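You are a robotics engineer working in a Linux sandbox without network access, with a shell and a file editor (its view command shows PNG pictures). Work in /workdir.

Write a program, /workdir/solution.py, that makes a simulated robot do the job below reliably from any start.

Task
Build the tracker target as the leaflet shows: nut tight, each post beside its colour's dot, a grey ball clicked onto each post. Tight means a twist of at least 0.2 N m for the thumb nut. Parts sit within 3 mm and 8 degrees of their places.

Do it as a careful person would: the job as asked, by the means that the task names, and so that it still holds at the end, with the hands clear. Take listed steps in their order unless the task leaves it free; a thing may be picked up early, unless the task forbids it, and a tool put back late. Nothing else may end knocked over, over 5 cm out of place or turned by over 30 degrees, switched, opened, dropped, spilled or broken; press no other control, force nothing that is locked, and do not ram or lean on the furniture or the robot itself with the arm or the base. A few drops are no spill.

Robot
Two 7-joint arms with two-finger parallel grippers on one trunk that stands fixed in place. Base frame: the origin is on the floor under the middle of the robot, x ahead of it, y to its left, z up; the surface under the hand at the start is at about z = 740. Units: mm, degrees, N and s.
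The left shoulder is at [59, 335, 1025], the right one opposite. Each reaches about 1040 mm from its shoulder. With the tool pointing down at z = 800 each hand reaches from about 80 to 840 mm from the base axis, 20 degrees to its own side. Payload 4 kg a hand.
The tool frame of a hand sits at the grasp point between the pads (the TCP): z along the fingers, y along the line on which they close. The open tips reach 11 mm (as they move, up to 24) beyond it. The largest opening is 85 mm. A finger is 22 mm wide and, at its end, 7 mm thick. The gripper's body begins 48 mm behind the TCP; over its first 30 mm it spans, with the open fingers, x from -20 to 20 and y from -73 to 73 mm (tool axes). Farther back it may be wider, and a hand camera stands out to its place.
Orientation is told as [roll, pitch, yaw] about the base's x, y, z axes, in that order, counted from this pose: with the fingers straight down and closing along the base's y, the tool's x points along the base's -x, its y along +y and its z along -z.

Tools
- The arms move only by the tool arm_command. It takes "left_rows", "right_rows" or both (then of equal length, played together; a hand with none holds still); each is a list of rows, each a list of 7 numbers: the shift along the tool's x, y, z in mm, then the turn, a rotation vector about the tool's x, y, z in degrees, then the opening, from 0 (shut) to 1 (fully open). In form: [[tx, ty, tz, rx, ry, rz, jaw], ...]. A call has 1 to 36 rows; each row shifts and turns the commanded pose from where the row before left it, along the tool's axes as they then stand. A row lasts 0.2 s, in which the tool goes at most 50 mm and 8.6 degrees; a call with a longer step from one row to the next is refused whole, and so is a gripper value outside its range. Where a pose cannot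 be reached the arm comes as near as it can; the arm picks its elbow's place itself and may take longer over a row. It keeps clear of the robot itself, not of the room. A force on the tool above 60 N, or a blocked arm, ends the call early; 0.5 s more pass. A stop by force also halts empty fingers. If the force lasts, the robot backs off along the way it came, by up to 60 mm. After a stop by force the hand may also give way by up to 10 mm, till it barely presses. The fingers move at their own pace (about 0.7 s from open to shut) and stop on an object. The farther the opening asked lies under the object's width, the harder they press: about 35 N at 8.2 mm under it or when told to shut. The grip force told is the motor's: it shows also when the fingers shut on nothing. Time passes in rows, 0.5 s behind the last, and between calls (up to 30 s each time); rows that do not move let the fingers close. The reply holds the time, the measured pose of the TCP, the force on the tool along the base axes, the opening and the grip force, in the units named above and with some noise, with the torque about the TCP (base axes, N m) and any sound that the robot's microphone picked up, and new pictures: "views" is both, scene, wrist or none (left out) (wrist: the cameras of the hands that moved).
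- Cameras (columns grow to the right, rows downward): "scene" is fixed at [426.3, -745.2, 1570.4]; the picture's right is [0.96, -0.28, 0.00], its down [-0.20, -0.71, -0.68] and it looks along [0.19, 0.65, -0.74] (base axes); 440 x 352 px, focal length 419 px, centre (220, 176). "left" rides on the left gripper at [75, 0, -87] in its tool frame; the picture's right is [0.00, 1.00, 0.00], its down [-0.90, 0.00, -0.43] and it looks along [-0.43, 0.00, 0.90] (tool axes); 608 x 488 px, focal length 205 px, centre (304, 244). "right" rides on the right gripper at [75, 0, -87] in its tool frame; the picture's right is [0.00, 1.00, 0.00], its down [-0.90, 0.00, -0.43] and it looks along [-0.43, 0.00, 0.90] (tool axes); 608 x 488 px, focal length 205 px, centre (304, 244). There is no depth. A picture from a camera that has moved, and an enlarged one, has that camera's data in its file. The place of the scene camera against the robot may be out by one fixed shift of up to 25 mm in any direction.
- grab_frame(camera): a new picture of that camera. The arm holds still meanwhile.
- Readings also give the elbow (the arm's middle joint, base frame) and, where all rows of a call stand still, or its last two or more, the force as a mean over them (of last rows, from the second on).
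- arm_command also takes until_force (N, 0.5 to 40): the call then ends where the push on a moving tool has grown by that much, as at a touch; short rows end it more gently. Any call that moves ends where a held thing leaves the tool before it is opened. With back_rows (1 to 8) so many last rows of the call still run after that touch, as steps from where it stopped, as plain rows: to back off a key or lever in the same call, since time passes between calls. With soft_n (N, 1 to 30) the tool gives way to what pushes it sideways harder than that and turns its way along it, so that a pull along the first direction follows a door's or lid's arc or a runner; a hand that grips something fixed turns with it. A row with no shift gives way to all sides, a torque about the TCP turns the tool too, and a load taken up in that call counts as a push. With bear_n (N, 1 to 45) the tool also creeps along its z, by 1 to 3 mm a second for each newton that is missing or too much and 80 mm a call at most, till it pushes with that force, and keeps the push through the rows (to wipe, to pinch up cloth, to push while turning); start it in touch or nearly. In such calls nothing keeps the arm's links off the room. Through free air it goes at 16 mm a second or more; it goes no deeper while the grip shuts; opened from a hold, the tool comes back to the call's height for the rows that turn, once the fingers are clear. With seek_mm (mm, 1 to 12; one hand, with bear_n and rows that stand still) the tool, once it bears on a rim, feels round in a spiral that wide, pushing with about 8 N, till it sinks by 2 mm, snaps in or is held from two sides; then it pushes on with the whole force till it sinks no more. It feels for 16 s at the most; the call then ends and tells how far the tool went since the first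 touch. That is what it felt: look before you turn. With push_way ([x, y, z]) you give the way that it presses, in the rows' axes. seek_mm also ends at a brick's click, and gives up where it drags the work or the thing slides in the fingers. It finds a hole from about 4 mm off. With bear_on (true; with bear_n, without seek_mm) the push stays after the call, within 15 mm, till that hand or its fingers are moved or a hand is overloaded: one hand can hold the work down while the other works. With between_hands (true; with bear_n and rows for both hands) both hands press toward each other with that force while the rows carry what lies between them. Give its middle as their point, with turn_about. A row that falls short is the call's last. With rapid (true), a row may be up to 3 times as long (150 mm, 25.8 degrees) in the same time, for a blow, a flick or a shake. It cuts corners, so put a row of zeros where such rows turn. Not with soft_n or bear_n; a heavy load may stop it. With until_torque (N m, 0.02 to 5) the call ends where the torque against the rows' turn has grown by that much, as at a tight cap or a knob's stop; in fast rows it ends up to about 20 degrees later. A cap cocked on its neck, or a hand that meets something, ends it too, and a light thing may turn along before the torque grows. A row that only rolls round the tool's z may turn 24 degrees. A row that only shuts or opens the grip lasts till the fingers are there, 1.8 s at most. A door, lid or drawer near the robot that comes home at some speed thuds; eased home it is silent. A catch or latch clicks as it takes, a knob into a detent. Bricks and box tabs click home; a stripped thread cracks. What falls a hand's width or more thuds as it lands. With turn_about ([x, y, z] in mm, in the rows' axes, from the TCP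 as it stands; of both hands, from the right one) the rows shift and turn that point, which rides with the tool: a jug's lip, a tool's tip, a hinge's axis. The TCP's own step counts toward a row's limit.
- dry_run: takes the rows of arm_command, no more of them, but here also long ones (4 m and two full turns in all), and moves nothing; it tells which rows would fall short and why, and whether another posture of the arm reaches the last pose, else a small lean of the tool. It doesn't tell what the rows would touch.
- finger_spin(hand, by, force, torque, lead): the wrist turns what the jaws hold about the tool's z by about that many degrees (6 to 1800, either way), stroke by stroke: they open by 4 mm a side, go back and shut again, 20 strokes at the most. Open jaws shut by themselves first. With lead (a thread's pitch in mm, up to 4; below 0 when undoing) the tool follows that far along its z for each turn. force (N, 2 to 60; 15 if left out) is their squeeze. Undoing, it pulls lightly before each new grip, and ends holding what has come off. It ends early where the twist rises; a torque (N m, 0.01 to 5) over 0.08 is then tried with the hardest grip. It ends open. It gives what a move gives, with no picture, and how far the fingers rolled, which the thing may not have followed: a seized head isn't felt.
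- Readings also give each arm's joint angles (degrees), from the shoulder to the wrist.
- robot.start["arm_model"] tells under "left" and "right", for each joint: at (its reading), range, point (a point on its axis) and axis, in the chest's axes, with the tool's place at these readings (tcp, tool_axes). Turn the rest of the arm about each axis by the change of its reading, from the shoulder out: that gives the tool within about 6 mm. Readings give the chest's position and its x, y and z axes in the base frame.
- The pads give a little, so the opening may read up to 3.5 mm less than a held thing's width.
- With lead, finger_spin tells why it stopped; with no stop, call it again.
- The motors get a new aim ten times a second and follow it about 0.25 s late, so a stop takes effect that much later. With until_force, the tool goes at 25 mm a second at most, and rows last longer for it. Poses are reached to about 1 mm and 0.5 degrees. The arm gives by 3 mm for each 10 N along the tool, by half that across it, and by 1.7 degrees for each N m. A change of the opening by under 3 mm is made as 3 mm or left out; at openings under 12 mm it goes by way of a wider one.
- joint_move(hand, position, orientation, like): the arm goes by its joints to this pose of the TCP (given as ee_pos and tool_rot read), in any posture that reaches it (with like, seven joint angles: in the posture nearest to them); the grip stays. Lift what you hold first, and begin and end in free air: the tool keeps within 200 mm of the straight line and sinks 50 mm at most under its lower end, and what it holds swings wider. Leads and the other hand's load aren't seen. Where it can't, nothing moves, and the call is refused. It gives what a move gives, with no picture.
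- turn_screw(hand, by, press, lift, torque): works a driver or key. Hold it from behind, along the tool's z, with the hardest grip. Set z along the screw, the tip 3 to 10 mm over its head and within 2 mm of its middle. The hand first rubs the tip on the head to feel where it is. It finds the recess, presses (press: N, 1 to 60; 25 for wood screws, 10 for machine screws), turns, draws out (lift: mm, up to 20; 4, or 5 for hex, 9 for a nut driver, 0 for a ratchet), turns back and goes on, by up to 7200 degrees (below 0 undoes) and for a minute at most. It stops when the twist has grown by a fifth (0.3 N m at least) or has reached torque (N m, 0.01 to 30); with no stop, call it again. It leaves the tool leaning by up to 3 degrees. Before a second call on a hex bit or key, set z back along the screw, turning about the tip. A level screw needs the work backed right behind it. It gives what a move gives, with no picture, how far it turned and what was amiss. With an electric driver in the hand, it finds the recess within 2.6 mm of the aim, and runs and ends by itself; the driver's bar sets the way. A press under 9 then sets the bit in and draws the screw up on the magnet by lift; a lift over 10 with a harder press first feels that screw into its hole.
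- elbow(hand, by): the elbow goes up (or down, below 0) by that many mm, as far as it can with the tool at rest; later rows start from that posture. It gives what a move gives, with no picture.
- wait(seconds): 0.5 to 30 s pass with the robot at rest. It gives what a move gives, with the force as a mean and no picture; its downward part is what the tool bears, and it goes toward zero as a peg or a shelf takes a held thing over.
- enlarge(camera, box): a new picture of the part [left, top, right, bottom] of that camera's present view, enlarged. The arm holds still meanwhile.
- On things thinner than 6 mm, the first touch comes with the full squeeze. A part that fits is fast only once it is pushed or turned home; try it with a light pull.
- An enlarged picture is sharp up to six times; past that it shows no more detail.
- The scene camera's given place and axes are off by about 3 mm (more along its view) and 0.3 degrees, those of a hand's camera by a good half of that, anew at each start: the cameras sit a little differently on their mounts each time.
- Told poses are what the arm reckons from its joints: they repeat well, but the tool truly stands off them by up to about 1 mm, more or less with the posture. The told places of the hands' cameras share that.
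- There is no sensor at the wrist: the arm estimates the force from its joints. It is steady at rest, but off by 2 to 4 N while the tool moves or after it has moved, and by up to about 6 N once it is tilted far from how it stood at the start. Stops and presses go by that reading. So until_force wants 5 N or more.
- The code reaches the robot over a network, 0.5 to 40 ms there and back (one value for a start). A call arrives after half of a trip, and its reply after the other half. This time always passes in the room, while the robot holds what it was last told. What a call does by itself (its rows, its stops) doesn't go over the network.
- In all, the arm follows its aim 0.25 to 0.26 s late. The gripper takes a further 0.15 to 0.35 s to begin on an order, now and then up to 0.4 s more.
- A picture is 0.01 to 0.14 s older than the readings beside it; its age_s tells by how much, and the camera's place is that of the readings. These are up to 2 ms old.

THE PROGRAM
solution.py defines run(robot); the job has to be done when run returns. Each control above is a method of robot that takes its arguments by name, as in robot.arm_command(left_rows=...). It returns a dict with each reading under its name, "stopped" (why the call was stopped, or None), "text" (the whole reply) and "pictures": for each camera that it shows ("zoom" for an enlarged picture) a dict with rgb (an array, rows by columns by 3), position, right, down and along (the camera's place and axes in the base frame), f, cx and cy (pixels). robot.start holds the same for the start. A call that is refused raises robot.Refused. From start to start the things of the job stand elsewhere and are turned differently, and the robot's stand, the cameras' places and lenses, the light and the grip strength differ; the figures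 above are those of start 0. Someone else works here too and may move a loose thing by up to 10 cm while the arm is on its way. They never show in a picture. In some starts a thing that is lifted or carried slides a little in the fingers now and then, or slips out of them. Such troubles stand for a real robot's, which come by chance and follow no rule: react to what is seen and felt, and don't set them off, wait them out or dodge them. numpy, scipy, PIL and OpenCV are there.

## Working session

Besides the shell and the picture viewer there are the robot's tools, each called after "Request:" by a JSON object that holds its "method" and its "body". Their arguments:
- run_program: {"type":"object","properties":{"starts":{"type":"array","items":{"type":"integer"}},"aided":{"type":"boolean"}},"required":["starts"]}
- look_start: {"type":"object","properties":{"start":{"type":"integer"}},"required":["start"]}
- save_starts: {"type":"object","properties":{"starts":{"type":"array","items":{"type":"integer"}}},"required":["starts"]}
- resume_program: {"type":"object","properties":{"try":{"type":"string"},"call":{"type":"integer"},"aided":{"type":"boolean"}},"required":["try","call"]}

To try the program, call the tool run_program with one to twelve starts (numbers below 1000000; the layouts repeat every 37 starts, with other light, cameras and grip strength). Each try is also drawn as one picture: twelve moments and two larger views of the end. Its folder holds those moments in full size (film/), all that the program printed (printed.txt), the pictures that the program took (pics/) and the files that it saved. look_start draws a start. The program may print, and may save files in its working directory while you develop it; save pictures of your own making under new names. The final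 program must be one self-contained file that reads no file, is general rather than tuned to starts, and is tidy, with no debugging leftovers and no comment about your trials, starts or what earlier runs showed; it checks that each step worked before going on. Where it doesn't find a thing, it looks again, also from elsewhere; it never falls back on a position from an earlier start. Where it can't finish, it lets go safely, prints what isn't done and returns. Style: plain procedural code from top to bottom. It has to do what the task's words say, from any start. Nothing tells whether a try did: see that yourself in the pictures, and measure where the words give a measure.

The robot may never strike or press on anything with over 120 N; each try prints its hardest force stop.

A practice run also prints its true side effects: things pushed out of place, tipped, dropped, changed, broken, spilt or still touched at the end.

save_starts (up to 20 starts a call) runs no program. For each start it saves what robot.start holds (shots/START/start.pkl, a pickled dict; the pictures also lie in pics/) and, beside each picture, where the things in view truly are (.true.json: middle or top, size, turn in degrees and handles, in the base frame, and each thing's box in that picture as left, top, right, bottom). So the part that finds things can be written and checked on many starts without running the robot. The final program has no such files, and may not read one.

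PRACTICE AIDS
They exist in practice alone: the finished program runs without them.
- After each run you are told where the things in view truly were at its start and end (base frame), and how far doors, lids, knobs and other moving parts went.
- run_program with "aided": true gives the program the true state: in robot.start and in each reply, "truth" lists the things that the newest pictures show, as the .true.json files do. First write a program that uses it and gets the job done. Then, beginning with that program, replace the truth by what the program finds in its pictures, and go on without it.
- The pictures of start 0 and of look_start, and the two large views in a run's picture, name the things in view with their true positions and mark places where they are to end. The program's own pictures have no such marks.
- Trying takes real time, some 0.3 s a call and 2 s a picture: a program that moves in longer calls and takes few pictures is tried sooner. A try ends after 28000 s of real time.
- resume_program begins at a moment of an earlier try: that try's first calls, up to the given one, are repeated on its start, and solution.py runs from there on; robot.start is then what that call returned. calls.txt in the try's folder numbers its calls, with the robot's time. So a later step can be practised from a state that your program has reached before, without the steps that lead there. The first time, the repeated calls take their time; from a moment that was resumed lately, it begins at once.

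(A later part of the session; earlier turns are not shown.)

```bash
cd /workdir; sed -n 1,620p tmp/final.py
```

```text
"""Builds the tracker target: spacers, star and bar onto the stem, nut tight, six posts, six balls.

Lengths are in mm, angles in degrees, forces in N. A pose is a pair (place, axes) in the base frame.
"""
from contextlib import suppress
from functools import cache
from itertools import combinations, product
from types import SimpleNamespace

import cv2
import numpy as np
from scipy.ndimage import gaussian_filter1d
from scipy.spatial.transform import Rotation

TABLE = 740.0
UP = np.array([0.0, 0.0, 1.0])
SIDE = {"left": 1, "right": -1}
FULL_OPENING = 85.0
READ_ZERO = np.diag([-1.0, 1.0, -1.0])      # the tool's axes where its orientation reads [0, 0, 0]

cell = SimpleNamespace()                    # the robot, its last readings and what is known of the table


class Trouble(Exception):
    """A step did not go as it should; the text says what was noticed."""


# ---------------------------------------------------------------- geometry

def turn(vector):
    return Rotation.from_rotvec(vector, degrees=True).as_matrix()


def turn_of(axes):
    return Rotation.from_matrix(axes).as_rotvec(degrees=True)


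def bearing(vector):
    return np.degrees(np.arctan2(vector[1], vector[0]))


def along(angle):
    return np.array([np.cos(np.radians(angle)), np.sin(np.radians(angle)), 0.0])


def wrap(angle):
    return (angle + 180) % 360 - 180


def length(vector):
    return float(np.linalg.norm(vector))


def placed(points, pose):
    return np.asarray(points) @ pose[1].T + pose[0]


def compose(outer, inner):
    return placed(inner[0], outer), outer[1] @ inner[1]


def inverse(pose):
    return -pose[1].T @ pose[0], pose[1].T


def raised(pose, by):
    return pose[0] + by * UP, pose[1]


def tool_axes(heading, tilt):
    """The hand with its camera toward `heading` and its fingers tilted that way from straight down."""
    return turn(heading * UP) @ turn([0, -tilt, 0]) @ np.diag([1.0, -1.0, -1.0])


def heading_and_tilt(axes):
    heading = bearing(axes[:, 1]) + 90
    return heading, np.degrees(np.arctan2(axes[:, 2] @ along(heading), -axes[2, 2]))


def ring(radius, z, at=(0, 0)):
    angles = np.linspace(0, 2 * np.pi, 40, endpoint=False)
    return np.c_[at[0] + radius * np.cos(angles), at[1] + radius * np.sin(angles), np.full(40, z)]


def lathe(*profile, at=(0, 0)):
    return np.vstack([ring(radius, z, at) for radius, z in profile])


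def sphere(radius, z):
    return lathe(*[(radius * np.sin(a), z + radius * np.cos(a)) for a in np.linspace(0.08, np.pi - 0.08, 20)])


def block(xs, ys, zs, spacing=1e9):
    """The corners of a box, or with `spacing` a grid of points all over its faces."""
    ticks = [np.linspace(a, b, max(2, int(np.ceil(abs(b - a) / spacing)) + 1)) for a, b in (xs, ys, zs)]
    grid = np.stack(np.meshgrid(*ticks, indexing="ij"), -1)
    outer = np.ones(grid.shape[:3], bool)
    outer[1:-1, 1:-1, 1:-1] = False
    return grid[outer]


# ---------------------------------------------------------------- shapes of things

DOT_HEIGHT, SOCKET_HEIGHT = 7.0, 14.0


def solid(points, colour=None):
    """A convex piece; with a colour, its outline is looked for in pictures."""
    return SimpleNamespace(points=points, colour=colour, facing=0)


def mark(points, colour, facing=1):
    """A patch on a face that looks up the part's axis, or with a `facing` of -1 down it."""
    return SimpleNamespace(points=points, colour=colour, facing=facing)


def colourless(shapes):
    """The same shapes, to be found by any edge."""
    return [shape if shape.facing else solid(shape.points, "any") for shape in shapes]


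def part_kind(name, family, colours, shapes, middle, grip, bite, knobs, lean=90, side_shapes=None, **more):
    """A kind of part, with its foot at the origin and its axis along z; it is looked for in patches of `colours`.

    `middle` and `grip` are the heights of its body's middle and of the point to hold, `bite` is how far the pads
    reach below that point. `knobs` are the cylinders (middle, diameter, length) by which it can be pinched at need.
    On its side, its axis is tilted by `lean` and it looks like `side_shapes`.
    """
    return SimpleNamespace(
        name=name, family=family, colours=colours, shapes=shapes, side_shapes=side_shapes or shapes, middle=middle,
        grip=grip, bite=bite, knobs=knobs, lean=lean, height=round(max(shape.points[:, 2].max() for shape in shapes)),
        width=round(2 * shapes[0].points[:, 0].max()), **more)


def spacer_kind(name, height):
    shapes = [solid(lathe((11, 0), (11, height))), mark(ring(10.9, height - 0.3), "light"),
              mark(ring(6.4, height - 0.4), "dark")]
    return part_kind(name, "spacer", ["light", "grey"], shapes, middle=height / 2, grip=height - 5, bite=11,
                     knobs=[(height / 2 * UP, 22, height)],
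                     side_shapes=[solid(lathe((10, 0.3), (10, height - 0.3)), "grey")])


def post_kind(colour, body):
    top = 10 + body
    shapes = [solid(lathe((5.9, 10), (5.9, top - 2), (4.9, top)), colour),
              solid(lathe((2, 0), (2.9, 1), (2.9, 10)), "any"),
              solid(lathe((1.5, top), (1.5, top + 5.5), (1, top + 6)), "any")]
    return part_kind(colour + " post", "post", [colour], shapes, middle=10 + body / 2, grip=top - 8, bite=13,
                     knobs=[(z * UP, 12, body) for z in (15, 10 + body / 2, top - 7)])


def frame_kind(name, sockets):
    """Sockets are (colour of the dot, bearing, radius); the flat of the hub's hole faces -x."""
    shapes, dots, seats = [solid(lathe((14.3, 0), (14.9, 1), (14.9, 15), (14.3, 16)), "dark")], [], []
    for colour, angle, radius in sockets:
        seats.append((colour, radius * along(angle) + SOCKET_HEIGHT * UP))
        dots.append((colour, (radius - 17) * along(angle) + DOT_HEIGHT * UP))
        socket = lathe((8.5, 0), (8.9, 1), (8.9, SOCKET_HEIGHT - 0.5), (8.5, SOCKET_HEIGHT), at=seats[-1][1])
        shapes += [solid(socket, "dark"),
                   solid(block((0, radius), (-5.8, 5.8), (0, DOT_HEIGHT)) @ turn(angle * UP).T, "dark"),
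                   mark(ring(5, DOT_HEIGHT, dots[-1][1]), colour)]
    knobs = [(8 * UP, 30, 16)] + [(seat - SOCKET_HEIGHT / 2 * UP, 18, SOCKET_HEIGHT) for _, seat in seats]
    return part_kind(name, "frame", [], shapes, middle=8, grip=15, bite=6.7, knobs=knobs, dots=dict(dots), seats=seats)


SHORT_SPACER, LONG_SPACER = spacer_kind("short spacer", 20), spacer_kind("long spacer", 30)
POSTS = {colour: post_kind(colour, body) for colour, body in (("red", 25), ("blue", 45), ("green", 65))}
STAR = frame_kind("star", [("red", 115, 86), ("blue", -130, 66), ("blue", 50, 72), ("green", -65, 82)])
BAR = frame_kind("bar", [("red", 172.5, 52), ("green", -5, 58)])
NUT_HEAD, NUT_NECK = solid(lathe((13, 5), (13, 15)), "brass"), lathe((8, 0), (8, 5))
NUT = part_kind("thumb nut", "nut", ["brass"], [NUT_HEAD, solid(NUT_NECK), mark(ring(3, 15), "dark")],
                middle=10, grip=11, bite=7.5, knobs=[(10 * UP, 26, 15)],
                side_shapes=[NUT_HEAD, solid(NUT_NECK, "brass"), mark(ring(3, 15), "any"), mark(ring(3, 0), "any", -1)])
BALL = part_kind("ball", "ball", ["grey", "light"],
                 [solid(sphere(9.5, 14.5), "grey"), solid(lathe((5.5, 0), (5.5, 7)), "grey")],
                 middle=14.5, grip=14.5, bite=7, knobs=[(14.5 * UP, 19, 19)], lean=74)
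STOCK = [SHORT_SPACER, STAR, LONG_SPACER, BAR, NUT] + 2 * list(POSTS.values()) + 6 * [BALL]

BASE_RADIUS, BASE_TOP, STEM_TOP = 60.0, 16.0, 109.0
ARROW = np.array([[-52.7, 0, BASE_TOP], [-31, 13.6, BASE_TOP], [-31, -13.6, BASE_TOP]])
BASE = [solid(lathe((BASE_RADIUS, 0), (BASE_RADIUS, BASE_TOP - 1)), "any"), mark(ARROW, "orange"),
        solid(lathe((6, BASE_TOP), (6, 92.5), (3, 97))), solid(lathe((3, 97), (3, STEM_TOP)))]
PLATE = np.array([100.0, 160.0])            # the size of the post rack and of the ball tray
RACK_TOP, TRAY_TOP = 14.0, 8.0
RACK_HOLES = [(x, y, RACK_TOP - 10) for x in (-27, 27) for y in (-50, 0, 50)]


def finger_tip(opening):
    """How far the tips reach beyond the TCP."""
    return 24.3 - 0.96 * (57.15 - np.sqrt(57.15 ** 2 - (opening / 2 - 5) ** 2))


def gripper_boxes(opening):
    """The hand as boxes in its tool frame: first what rides on the fingers, then its body."""
    half, tip = opening / 2, finger_tip(opening)
    finger = [((-11, 11), (half, half + 7), (tip - 37, tip)),
              ((-11, 11), (half, half + 13), (tip - 40, tip - 6)),
              ((-19.5, 19.5), (half + 2, half + 14), (tip - 52, tip - 42)),
              ((-14, 14), (half + 7, half + 30), (tip - 60, tip - 40)),
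              ((-14, 14), (20, max(half + 30, 66)), (-85, -48))]
    body = [((-20, 20), (-45, 45), (-100, -48)),
            ((-38, 38), (-38, 38), (-160, -98)),
            ((-56, -31), (-20, 20), (-120, -83)),
            ((36, 98), (-22, 22), (-170, -83)),
            ((-55, 55), (-55, 55), (-330, -160))]
    return finger + [(xs, (-ys[1], -ys[0]), zs) for xs, ys, zs in finger] + body


def pad_shapes(opening):
    """Both pads with their rounded tips, and the backing that hides their outer edges."""
    half, tip = opening / 2, finger_tip(opening)
    arc = ring(5, 0)[:, :2]
    face = np.vstack([arc + [-6, tip - 5], arc + [6, tip - 5], [[-11, tip - 37.3], [11, tip - 37.3]]])
    shapes = []
    for side in (1, -1):
        shapes.append(solid(np.vstack([np.insert(face, 1, side * y, 1) for y in (half, half + 7)]), "dark"))
        shapes.append(solid(block((-11, 11), (side * (half + 1), side * (half + 30)), (tip - 60, tip - 8))))
    return shapes


# ---------------------------------------------------------------- arms

GIVE = 1.5          # mm by which the arm may give for each N


def order(name, **arguments):
    try:
        reply = getattr(cell.robot, name)(**arguments)
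    except cell.robot.Refused as refusal:
        raise Trouble(f"{name} was refused ({refusal})") from None
    if "left_ee_pos" in reply:
        cell.reading = reply
    return reply


def tool_pose(hand):
    axes = Rotation.from_euler("xyz", cell.reading[hand + "_tool_rot"], degrees=True).as_matrix() @ READ_ZERO
    return np.array(cell.reading[hand + "_ee_pos"], float), axes


def measure_arm(hand):
    model = cell.reading["arm_model"][hand]
    joints = np.array(model["point"])
    return SimpleNamespace(
        shoulder=joints[1] @ np.array(cell.reading["chest axes"]) + cell.reading["chest position"],
        upper=length(joints[3] - joints[1]), fore=length(joints[5] - joints[3]), hand=length(model["tcp"] - joints[5]),
        aim=tool_pose(hand), opening=FULL_OPENING, lens=np.zeros(3), gains=None, load=None, hold=None,
        held_width=0, release=FULL_OPENING, origin=None, goal=tool_pose(hand), mishaps=[])


def arm_bearing(hand, pose):
    arm = cell.arms[hand]
    return bearing(pose[0] - arm.hand * pose[1][:, 2] - arm.shoulder)


def strain(hand, pose):
    """How awkward a pose is for the arm: 0 if easy, infinite if out of reach, and more where it has had trouble."""
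    arm = cell.arms[hand]
    wrist = pose[0] - arm.hand * pose[1][:, 2]
    span = length(wrist - arm.shoulder)
    spare = arm.upper + arm.fore - span
    heading, tilt = heading_and_tilt(pose[1])
    swing = abs(wrap(heading - arm_bearing(hand, pose)))
    if spare < 5 or span < 285 or wrist[0] < 190 or swing > 135 or SIDE[hand] * pose[0][1] < -260:
        return np.inf
    out = (wrist - arm.shoulder) / span
    down = (out[2] * out - UP) / length(out[2] * out - UP)
    fold = np.arccos((arm.fore ** 2 + span ** 2 - arm.upper ** 2) / (2 * arm.fore * span))
    bend = np.degrees(np.arccos((np.cos(fold) * out + np.sin(fold) * down) @ pose[1][:, 2]))
    if bend > 105:
        return np.inf
    sideways = abs(np.sin(np.radians(tilt))) * min(swing, 90) / 30
    mishaps = sum(length(place - pose[0]) < 45 and (axes * pose[1]).sum() > 2.88 for place, axes in arm.mishaps)
    return (max(0, 1 - spare / 40) + max(0, 350 - span) / 60 + max(0, 15 - bend) / 30 + (swing / 130) ** 2
            + sideways ** 2 + 0.5 * mishaps * (mishaps - 1))


def play(hand, poses, step=25.0, rest=3, **options):
    """Leads the tool straight through the poses in rows of at most `step`, rests, and gives the last reply."""
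    arm = cell.arms[hand]
    place, axes = arm.aim
    rows = []
    for next_place, next_axes in poses:
        spin = turn_of(axes.T @ next_axes)
        count = int(max(1, np.ceil(length(next_place - place) / step), np.ceil(length(spin) / 8)))
        for _ in range(count):
            rows.append([*(axes.T @ (next_place - place) / count), *(spin / count)])
            axes = axes @ turn(spin / count)
        place = next_place
    rows = np.insert(np.array(rows + rest * [[0.0] * 6]), 6, arm.opening / FULL_OPENING, 1)
    arm.aim = place, axes
    for batch in np.array_split(rows, int(np.ceil(len(rows) / 36))):
        reply = order("arm_command", **{hand + "_rows": batch.tolist()}, **options)
        if reply["stopped"]:
            arm.aim = tool_pose(hand)
            break
    return reply


def settle(hand, pose):
    """Nudges the tool till it reads plumb over or at the pose; a single move leaves it about 1 mm off."""
    for _ in range(8):
        if length((tool_pose(hand)[0] - pose[0])[:2]) < 0.5:
            break
        cell.arms[hand].aim = tool_pose(hand)
        play(hand, [pose], rest=2)


def feel_down(hand, by, force, step=2.0):
    """Lowers the tool by so much and by what the arm gives, till it feels the force."""
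    return play(hand, [raised(cell.arms[hand].aim, -by - GIVE * force)], step, rest=0, until_force=force)


def is_at(hand, pose):
    place, axes = tool_pose(hand)
    return length(place - pose[0]) < 4 and length(turn_of(axes.T @ pose[1])) < 2


def swing_to(hand, pose):
    """Goes to a pose in free air by the joints, and so untangles the arm."""
    direction = arm_bearing(hand, pose)
    roll = wrap(heading_and_tilt(pose[1])[0] - direction)
    like = [-SIDE[hand] * direction, 35, 0, 85, 0, 55, -SIDE[hand] * roll]
    orientation = Rotation.from_matrix(pose[1] @ READ_ZERO).as_euler("xyz", degrees=True)
    order("joint_move", hand=hand, position=pose[0].tolist(), orientation=orientation.tolist(),
          like=[float(angle) for angle in like])
    cell.arms[hand].aim = pose if is_at(hand, pose) else tool_pose(hand)


def set_opening(hand, opening):
    cell.arms[hand].opening = float(np.clip(opening, 0, FULL_OPENING))
    play(hand, [], rest=7)
    return cell.reading[hand + "_width"]


# ---------------------------------------------------------------- cameras

LENS = np.array([75.0, 0.0, -87.5])         # the hand camera's nominal place and axes in the tool frame
LENS_AXES = np.array([[0.0, 1.0, 0.0], [-0.9026, 0.0, -0.4305], [-0.4305, 0.0, 0.9026]]).T
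TABLE_TINT = np.array([0.77, 1.0, 0.82])


def project(view, points):
    seen = (np.asarray(points) - view.eye) @ view.axes
    return seen[..., :2] / np.maximum(seen[..., 2:], 1.0) * view.focal + view.centre


def on_level(view, pixel, z):
    ray = view.axes @ [*((pixel - view.centre) / view.focal), 1.0]
    return view.eye + ray * (z - view.eye[2]) / min(ray[2], -1e-3)


def scale_at(view, point):
    """Pixels to a millimetre."""
    return view.focal / max((point - view.eye) @ view.axes[:, 2], 1.0)


def shade(rgb, colour):
    """A measure that is about 1 on things of that colour and about 0 around them; "any" gives three of them."""
    r, g, b = np.moveaxis(rgb + 0.04, -1, 0)
    total = r + g + b
    greenness, warmth = (g - (r + b) / 2) / total, (r - b) / total
    return {
        "red": lambda: (r - 1.5 * g + 0.5 * b) / total / 0.55,
        "blue": lambda: (b - np.maximum(r, g)) / total / 0.22,
        "green": lambda: (greenness - 0.05) / 0.24 - 3 * np.maximum(warmth, 0),
        "brass": lambda: (np.minimum(r, g) - b) / total / 0.28,
        "orange": lambda: warmth / 0.55,
        "grey": lambda: (np.clip([1 - greenness / 0.075, 1.5 - abs(warmth) / 0.12], 0, 1).prod(0)
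                         * np.maximum(np.log(total / 1.15) / 0.65, 0)),
        "light": lambda: np.minimum(r, b) - 0.65,
        "dark": lambda: -np.log(g),
        "black": lambda: -np.log(g) / 1.4 - 4 * np.maximum(greenness, 0),
        "table": lambda: (greenness > 0.028) & (greenness < 0.14) & (abs(warmth) < 0.12) & (total > 1),
        "any": lambda: np.stack([np.log(total), 10 * greenness, 3 * warmth], -1),
    }[colour]()


def make_view(hand, picture):
    """A picture with its colours evened out by the table's, and the camera's calibrated place."""
    arm = cell.arms[hand]
    rgb = cv2.GaussianBlur(np.asarray(picture["rgb"], np.float32), (0, 0), 0.8)
    pixels = rgb[::4, ::4].reshape(-1, 3) + 1
    greenness = pixels[:, 1] / np.sqrt(pixels[:, 0] * pixels[:, 2])
    table = pixels[(greenness > 1.15) & (greenness < 1.6) & (pixels[:, 1] > 35)]
    if len(table) > 0.1 * len(pixels) or arm.gains is None:
        arm.gains = TABLE_TINT / np.median(table if len(table) else pixels, axis=0)
    tool, opening = tool_pose(hand), cell.reading[hand + "_width"]
    view = SimpleNamespace(
        rgb=rgb * arm.gains.astype(np.float32), eye=np.asarray(picture["position"]) + tool[1] @ arm.lens,
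        axes=np.column_stack([picture["right"], picture["down"], picture["along"]]), focal=picture["f"],
        centre=np.array([picture["cx"], picture["cy"]]) - 0.5, hand=hand, tool=tool, opening=opening,
        hidden=np.zeros(rgb.shape[:2], np.uint8))
    for box in gripper_boxes(opening)[:-3]:
        paint(view.hidden, view, placed(block(*box), tool), 1.5)
    if arm.load:
        blank_out(view, arm.load.kind.shapes, compose(tool, arm.hold))
    return view


def paint(mask, view, points, margin):
    """Marks in the mask what a convex piece covers, with a margin."""
    hull = np.rint(cv2.convexHull(np.clip(project(view, points), -9000, 9000).astype(np.float32))).astype(np.int32)
    cv2.fillConvexPoly(mask, hull, 1)
    cv2.polylines(mask, [hull], True, 1, int(np.clip(2 * margin * scale_at(view, np.mean(points, axis=0)), 1, 40)))


def blank_out(view, shapes, pose):
    for shape in shapes:
        paint(view.hidden, view, placed(shape.points, pose), 1.2)


def is_shown(view, pixels, border=4):
    last = np.array(view.hidden.shape[::-1]) - 1
    column, row = np.moveaxis(np.clip(pixels, 0, last).astype(int), -1, 0)
    return ((pixels >= border) & (pixels <= last - border)).all(-1) & (view.hidden[row, column] == 0)


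def in_tool(view):
    """The same view told in the tool's frame, with the hand and its load no longer blanked out."""
    eye, axes = compose(inverse(view.tool), (view.eye, view.axes))
    return SimpleNamespace(**{**vars(view), "eye": eye, "axes": axes, "hidden": np.zeros_like(view.hidden)})


def snap(hand, box):
    return make_view(hand, order("enlarge", camera=hand, box=[int(edge) for edge in box])["pictures"]["zoom"])


def snap_around(hand, points, margin):
    """An enlarged picture that holds the points with a margin around them."""
    whole = cell.robot.start["pictures"][hand]
    size = np.array(whole["rgb"].shape[1::-1])
    place, axes = tool_pose(hand)
    view = SimpleNamespace(eye=place + axes @ LENS, axes=axes @ LENS_AXES, focal=whole["f"], centre=size / 2)
    pixels = project(view, points)
    need = np.ptp(pixels, axis=0) + 2 * margin * scale_at(view, np.mean(points, axis=0))
    half = size * np.clip(max(need / size), 1 / 6, 1) / 2
    middle = np.clip((pixels.min(0) + pixels.max(0)) / 2, half, size - half)
    return snap(hand, [*(middle - half), *(middle + half)])


# ---------------------------------------------------------------- fitting shapes to pictures

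def freedom(shifts=(), turns=()):
    """The ways in which a fit may move a thing, each as large as the error to be expected."""
    return np.array([[*shift, 0, 0, 0] for shift in shifts] + [[0, 0, 0, *spin] for spin in turns], float)


def on_floor(spread, spin=0):
    return freedom(spread * np.eye(3)[:2], [spin * UP] if spin else [])


def nudged(pose, move, pivot):
    return pivot + move[:3] + turn(move[3:]) @ (pose[0] - pivot), turn(move[3:]) @ pose[1]


def outline(view, points):
    """The corners of a convex piece's outline, in space and in the picture, and its sides' outward normals."""
    pixels = project(view, points).astype(np.float32)
    corners = cv2.convexHull(pixels, returnPoints=False)[:, 0]
    sides = np.roll(pixels[corners], -1, 0) - pixels[corners]
    lengths = np.hypot(*sides.T) + 1e-6
    return points[corners], pixels[corners], sides[:, ::-1] * [1, -1] / lengths[:, None], lengths


def find_edges(view, shapes, pose, span):
    """Points on the shapes' outlines, their normals, how far along these an edge lies, and how clear it is."""
    scale = scale_at(view, pose[0])
    outlines = [outline(view, placed(shape.points, pose)) for shape in shapes]
    offsets = np.arange(-int(span * scale) - 4, int(span * scale) + 5)
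    found = [(np.zeros((0, 3)), np.zeros((0, 2)), np.zeros(0), np.zeros(0))]
    for shape, (corners, _, normals, lengths) in zip(shapes, outlines):
        too_small = shape.colour == "any" and lengths.sum() < 60
        if not shape.colour or too_small or shape.facing * (view.eye - corners[0]) @ pose[1][:, 2] < 0:
            continue
        count, ends = int(np.clip(lengths.sum() / 4, 10, 70)), np.cumsum(lengths)
        steps = (np.arange(count) + 0.5) * ends[-1] / count
        side = np.searchsorted(ends, steps)
        share = ((ends[side] - steps) / lengths[side])[:, None]
        points = share * corners[side] + (1 - share) * np.roll(corners, -1, 0)[side]
        pixels, normals = project(view, points), normals[side]
        keep = is_shown(view, pixels)
        for other, (_, polygon, outward, _) in zip(shapes, outlines):
            if other is not shape and not other.facing and not shape.facing:
                keep &= (pixels @ outward.T - (polygon * outward).sum(1)).max(1) > 1.5
        if keep.any():
            across = (pixels[keep, None] + offsets[:, None] * normals[keep, None]).astype(np.float32)
            strips = cv2.remap(view.rgb, across, None, cv2.INTER_LINEAR, None, cv2.BORDER_REPLICATE)
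            gaps, clear = steepest_fall(shade(strips, shape.colour), offsets, max(1.0, scale / 6))
            found.append((points[keep], normals[keep], gaps, clear))
    return [np.concatenate(column) for column in zip(*found)]


def steepest_fall(profiles, offsets, blur):
    """Where each profile falls most steeply, with a bias toward its middle, and how clear that fall is."""
    fall = -gaussian_filter1d(profiles, blur, axis=1, order=1, mode="nearest") * blur
    if fall.ndim == 3:
        fall = np.linalg.norm(fall, axis=2)
    best = (fall * np.exp(-(offsets / offsets[-1]) ** 2))[:, 1:-1].argmax(1) + 1
    before, peak, after = (fall[np.arange(len(fall)), best + step] for step in (-1, 0, 1))
    between = np.clip((before - after) / np.minimum(2 * (before - 2 * peak + after), -1e-6), -1, 1)
    return offsets[best] + between, np.clip((peak - 0.03) / 0.08, 0, 1)


def fit(views, shapes, pose, moves, span, pivot=None):
    """Moves the shapes from `pose` onto their edges, looked for `span` to both sides.

    Gives the pose, the share of the visible outline that lies on an edge, and the number of points that do.
    """
    start, amounts = pose, np.zeros(len(moves))
    pivot = pose[0] if pivot is None else pivot
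    for reach in (span, span / 2, span / 4, span / 6):
        found = []
        for view in views:
            points, normals, gaps, clear = find_edges(view, shapes, pose, reach)
            flow = moves[:, None, :3] + np.cross(np.radians(moves[:, None, 3:]), points - pivot)
            slopes = 100 * ((project(view, points + flow / 100) - project(view, points)) * normals).sum(2).T
            found.append((slopes, gaps, clear, np.full(len(gaps), scale_at(view, pose[0]))))
        slopes, gaps, clear, scale = (np.concatenate(column) for column in zip(*found))
        step = np.zeros(len(moves))
        for width in (reach, reach / 2, reach / 3, reach / 3):
            miss = (gaps - slopes @ step) / np.maximum(width * scale, 1.5)
            weighted = slopes.T * clear / (1 + miss ** 2) ** 2 / 3
            step = np.linalg.solve(weighted @ slopes + np.eye(len(moves)), weighted @ gaps - amounts)
        amounts += step
        pose = nudged(start, amounts @ moves, pivot)
    hits = clear @ np.exp(-((gaps - slopes @ step) / np.maximum(0.5 * scale, 2.6)) ** 4)
    return SimpleNamespace(pose=pose, share=hits / (len(gaps) + 3), hits=hits)


def search(view, shapes, pose, moves, span, pivot, hops):
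    """Fits from `pose` and from poses a hop away; one of those wins only if it is clearly better."""
    near = fit([view], shapes, pose, moves, span, pivot)
    far = max((fit([view], shapes, nudged(pose, hop, pivot), moves, span, pivot + hop[:3]) for hop in hops),
              key=lambda result: result.hits)
    return far if far.hits > 1.2 * near.hits + 2 else near


def calibrate(hand, views):
    """Finds how the camera sits on its mount from where it sees the open pads."""
    views = [in_tool(view) for view in views]
    result = fit(views, pad_shapes(views[0].opening), (np.zeros(3), np.eye(3)), freedom(4 * np.eye(3)), 6)
    if result.share > 0.3:
        cell.arms[hand].lens = cell.arms[hand].lens - result.pose[0]


# ---------------------------------------------------------------- the table and what is on it

MAP_CORNER, MAP_SIZE = np.array([200, -800]), np.array([1000, 1600])     # height maps, 1 mm to a cell


def map_cells(points):
    index = np.clip(np.rint(np.asarray(points)[..., :2] - MAP_CORNER).astype(int), 0, MAP_SIZE - 1)
    return index[..., 0], index[..., 1]


def height_map(pieces):
    """How high above the table these convex pieces reach."""
    heights = np.zeros(MAP_SIZE, np.uint8)
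    for points in sorted(pieces, key=lambda points: points[:, 2].max()):
        hull = cv2.convexHull(np.column_stack(map_cells(points)[::-1]).astype(np.int32))
        cv2.fillConvexPoly(heights, hull, int(np.clip(round(points[:, 2].max() - TABLE), 0, 255)))
    return heights


def disc(radius):
    return cv2.getStructuringElement(cv2.MORPH_ELLIPSE, (2 * radius + 1, 2 * radius + 1))


def pieces_of(shapes, pose):
    return [placed(shape.points, pose) for shape in shapes if not shape.facing]


def middle_of(kind, pose):
    return placed([0, 0, kind.middle], pose)


def blobs(view, colour, least, most):
    """The outlines, in pixels, of the patches of a colour whose area in mm2 lies between the two."""
    mask = cv2.morphologyEx((shade(view.rgb, colour) > 0.5).astype(np.uint8), cv2.MORPH_CLOSE, disc(1))
    for contour in cv2.findContours(mask * (1 - view.hidden), cv2.RETR_LIST, cv2.CHAIN_APPROX_NONE)[0]:
        if len(contour) > 7 and cv2.contourArea(contour, oriented=True) < 0:
            hull = cv2.convexHull(contour)[:, 0].astype(float)
            if least < area(np.array([on_level(view, pixel, TABLE + 12)[:2] for pixel in hull])) < most:
                yield hull


def area(polygon):
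    return cv2.contourArea(polygon.astype(np.float32))


def centre_of(polygon):
    moments = cv2.moments(polygon.astype(np.float32))
    return np.array([moments["m10"], moments["m01"]]) / moments["m00"]


def showing(views, point):
    return [view for view in views if is_shown(view, project(view, point), -15 * scale_at(view, point))]


def best_fit(views, shapes, poses, moves, span):
    results = [fit(seen_by, shapes, pose, moves, span) for pose in poses if (seen_by := showing(views, pose[0]))]
    return max(results, key=lambda result: result.share, default=SimpleNamespace(share=0))


def find_base(views):
    """The base's pose, or None; its turn is taken from the one best picture, since the cameras never quite agree."""
    arrows = [on_level(view, centre_of(hull), TABLE + BASE_TOP)
              for view in views for hull in blobs(view, "orange", 200, 400)]
    guesses = [(arrow - turn(yaw * UP) @ ARROW.mean(0), turn(yaw * UP))
               for arrow in arrows for yaw in range(0, 360, 20)]
    result = best_fit(views, BASE, guesses, on_floor(5, 10), 8)
    if result.share < 0.5:
        return None
    singly = [fit([view], BASE, result.pose, on_floor(3, 5), 4) for view in views]
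    return result.pose[0], max(singly, key=lambda single: single.hits).pose[1]


def bare_table(views, points):
    """Which points lie in front of bare table in some picture, so that nothing can be there."""
```

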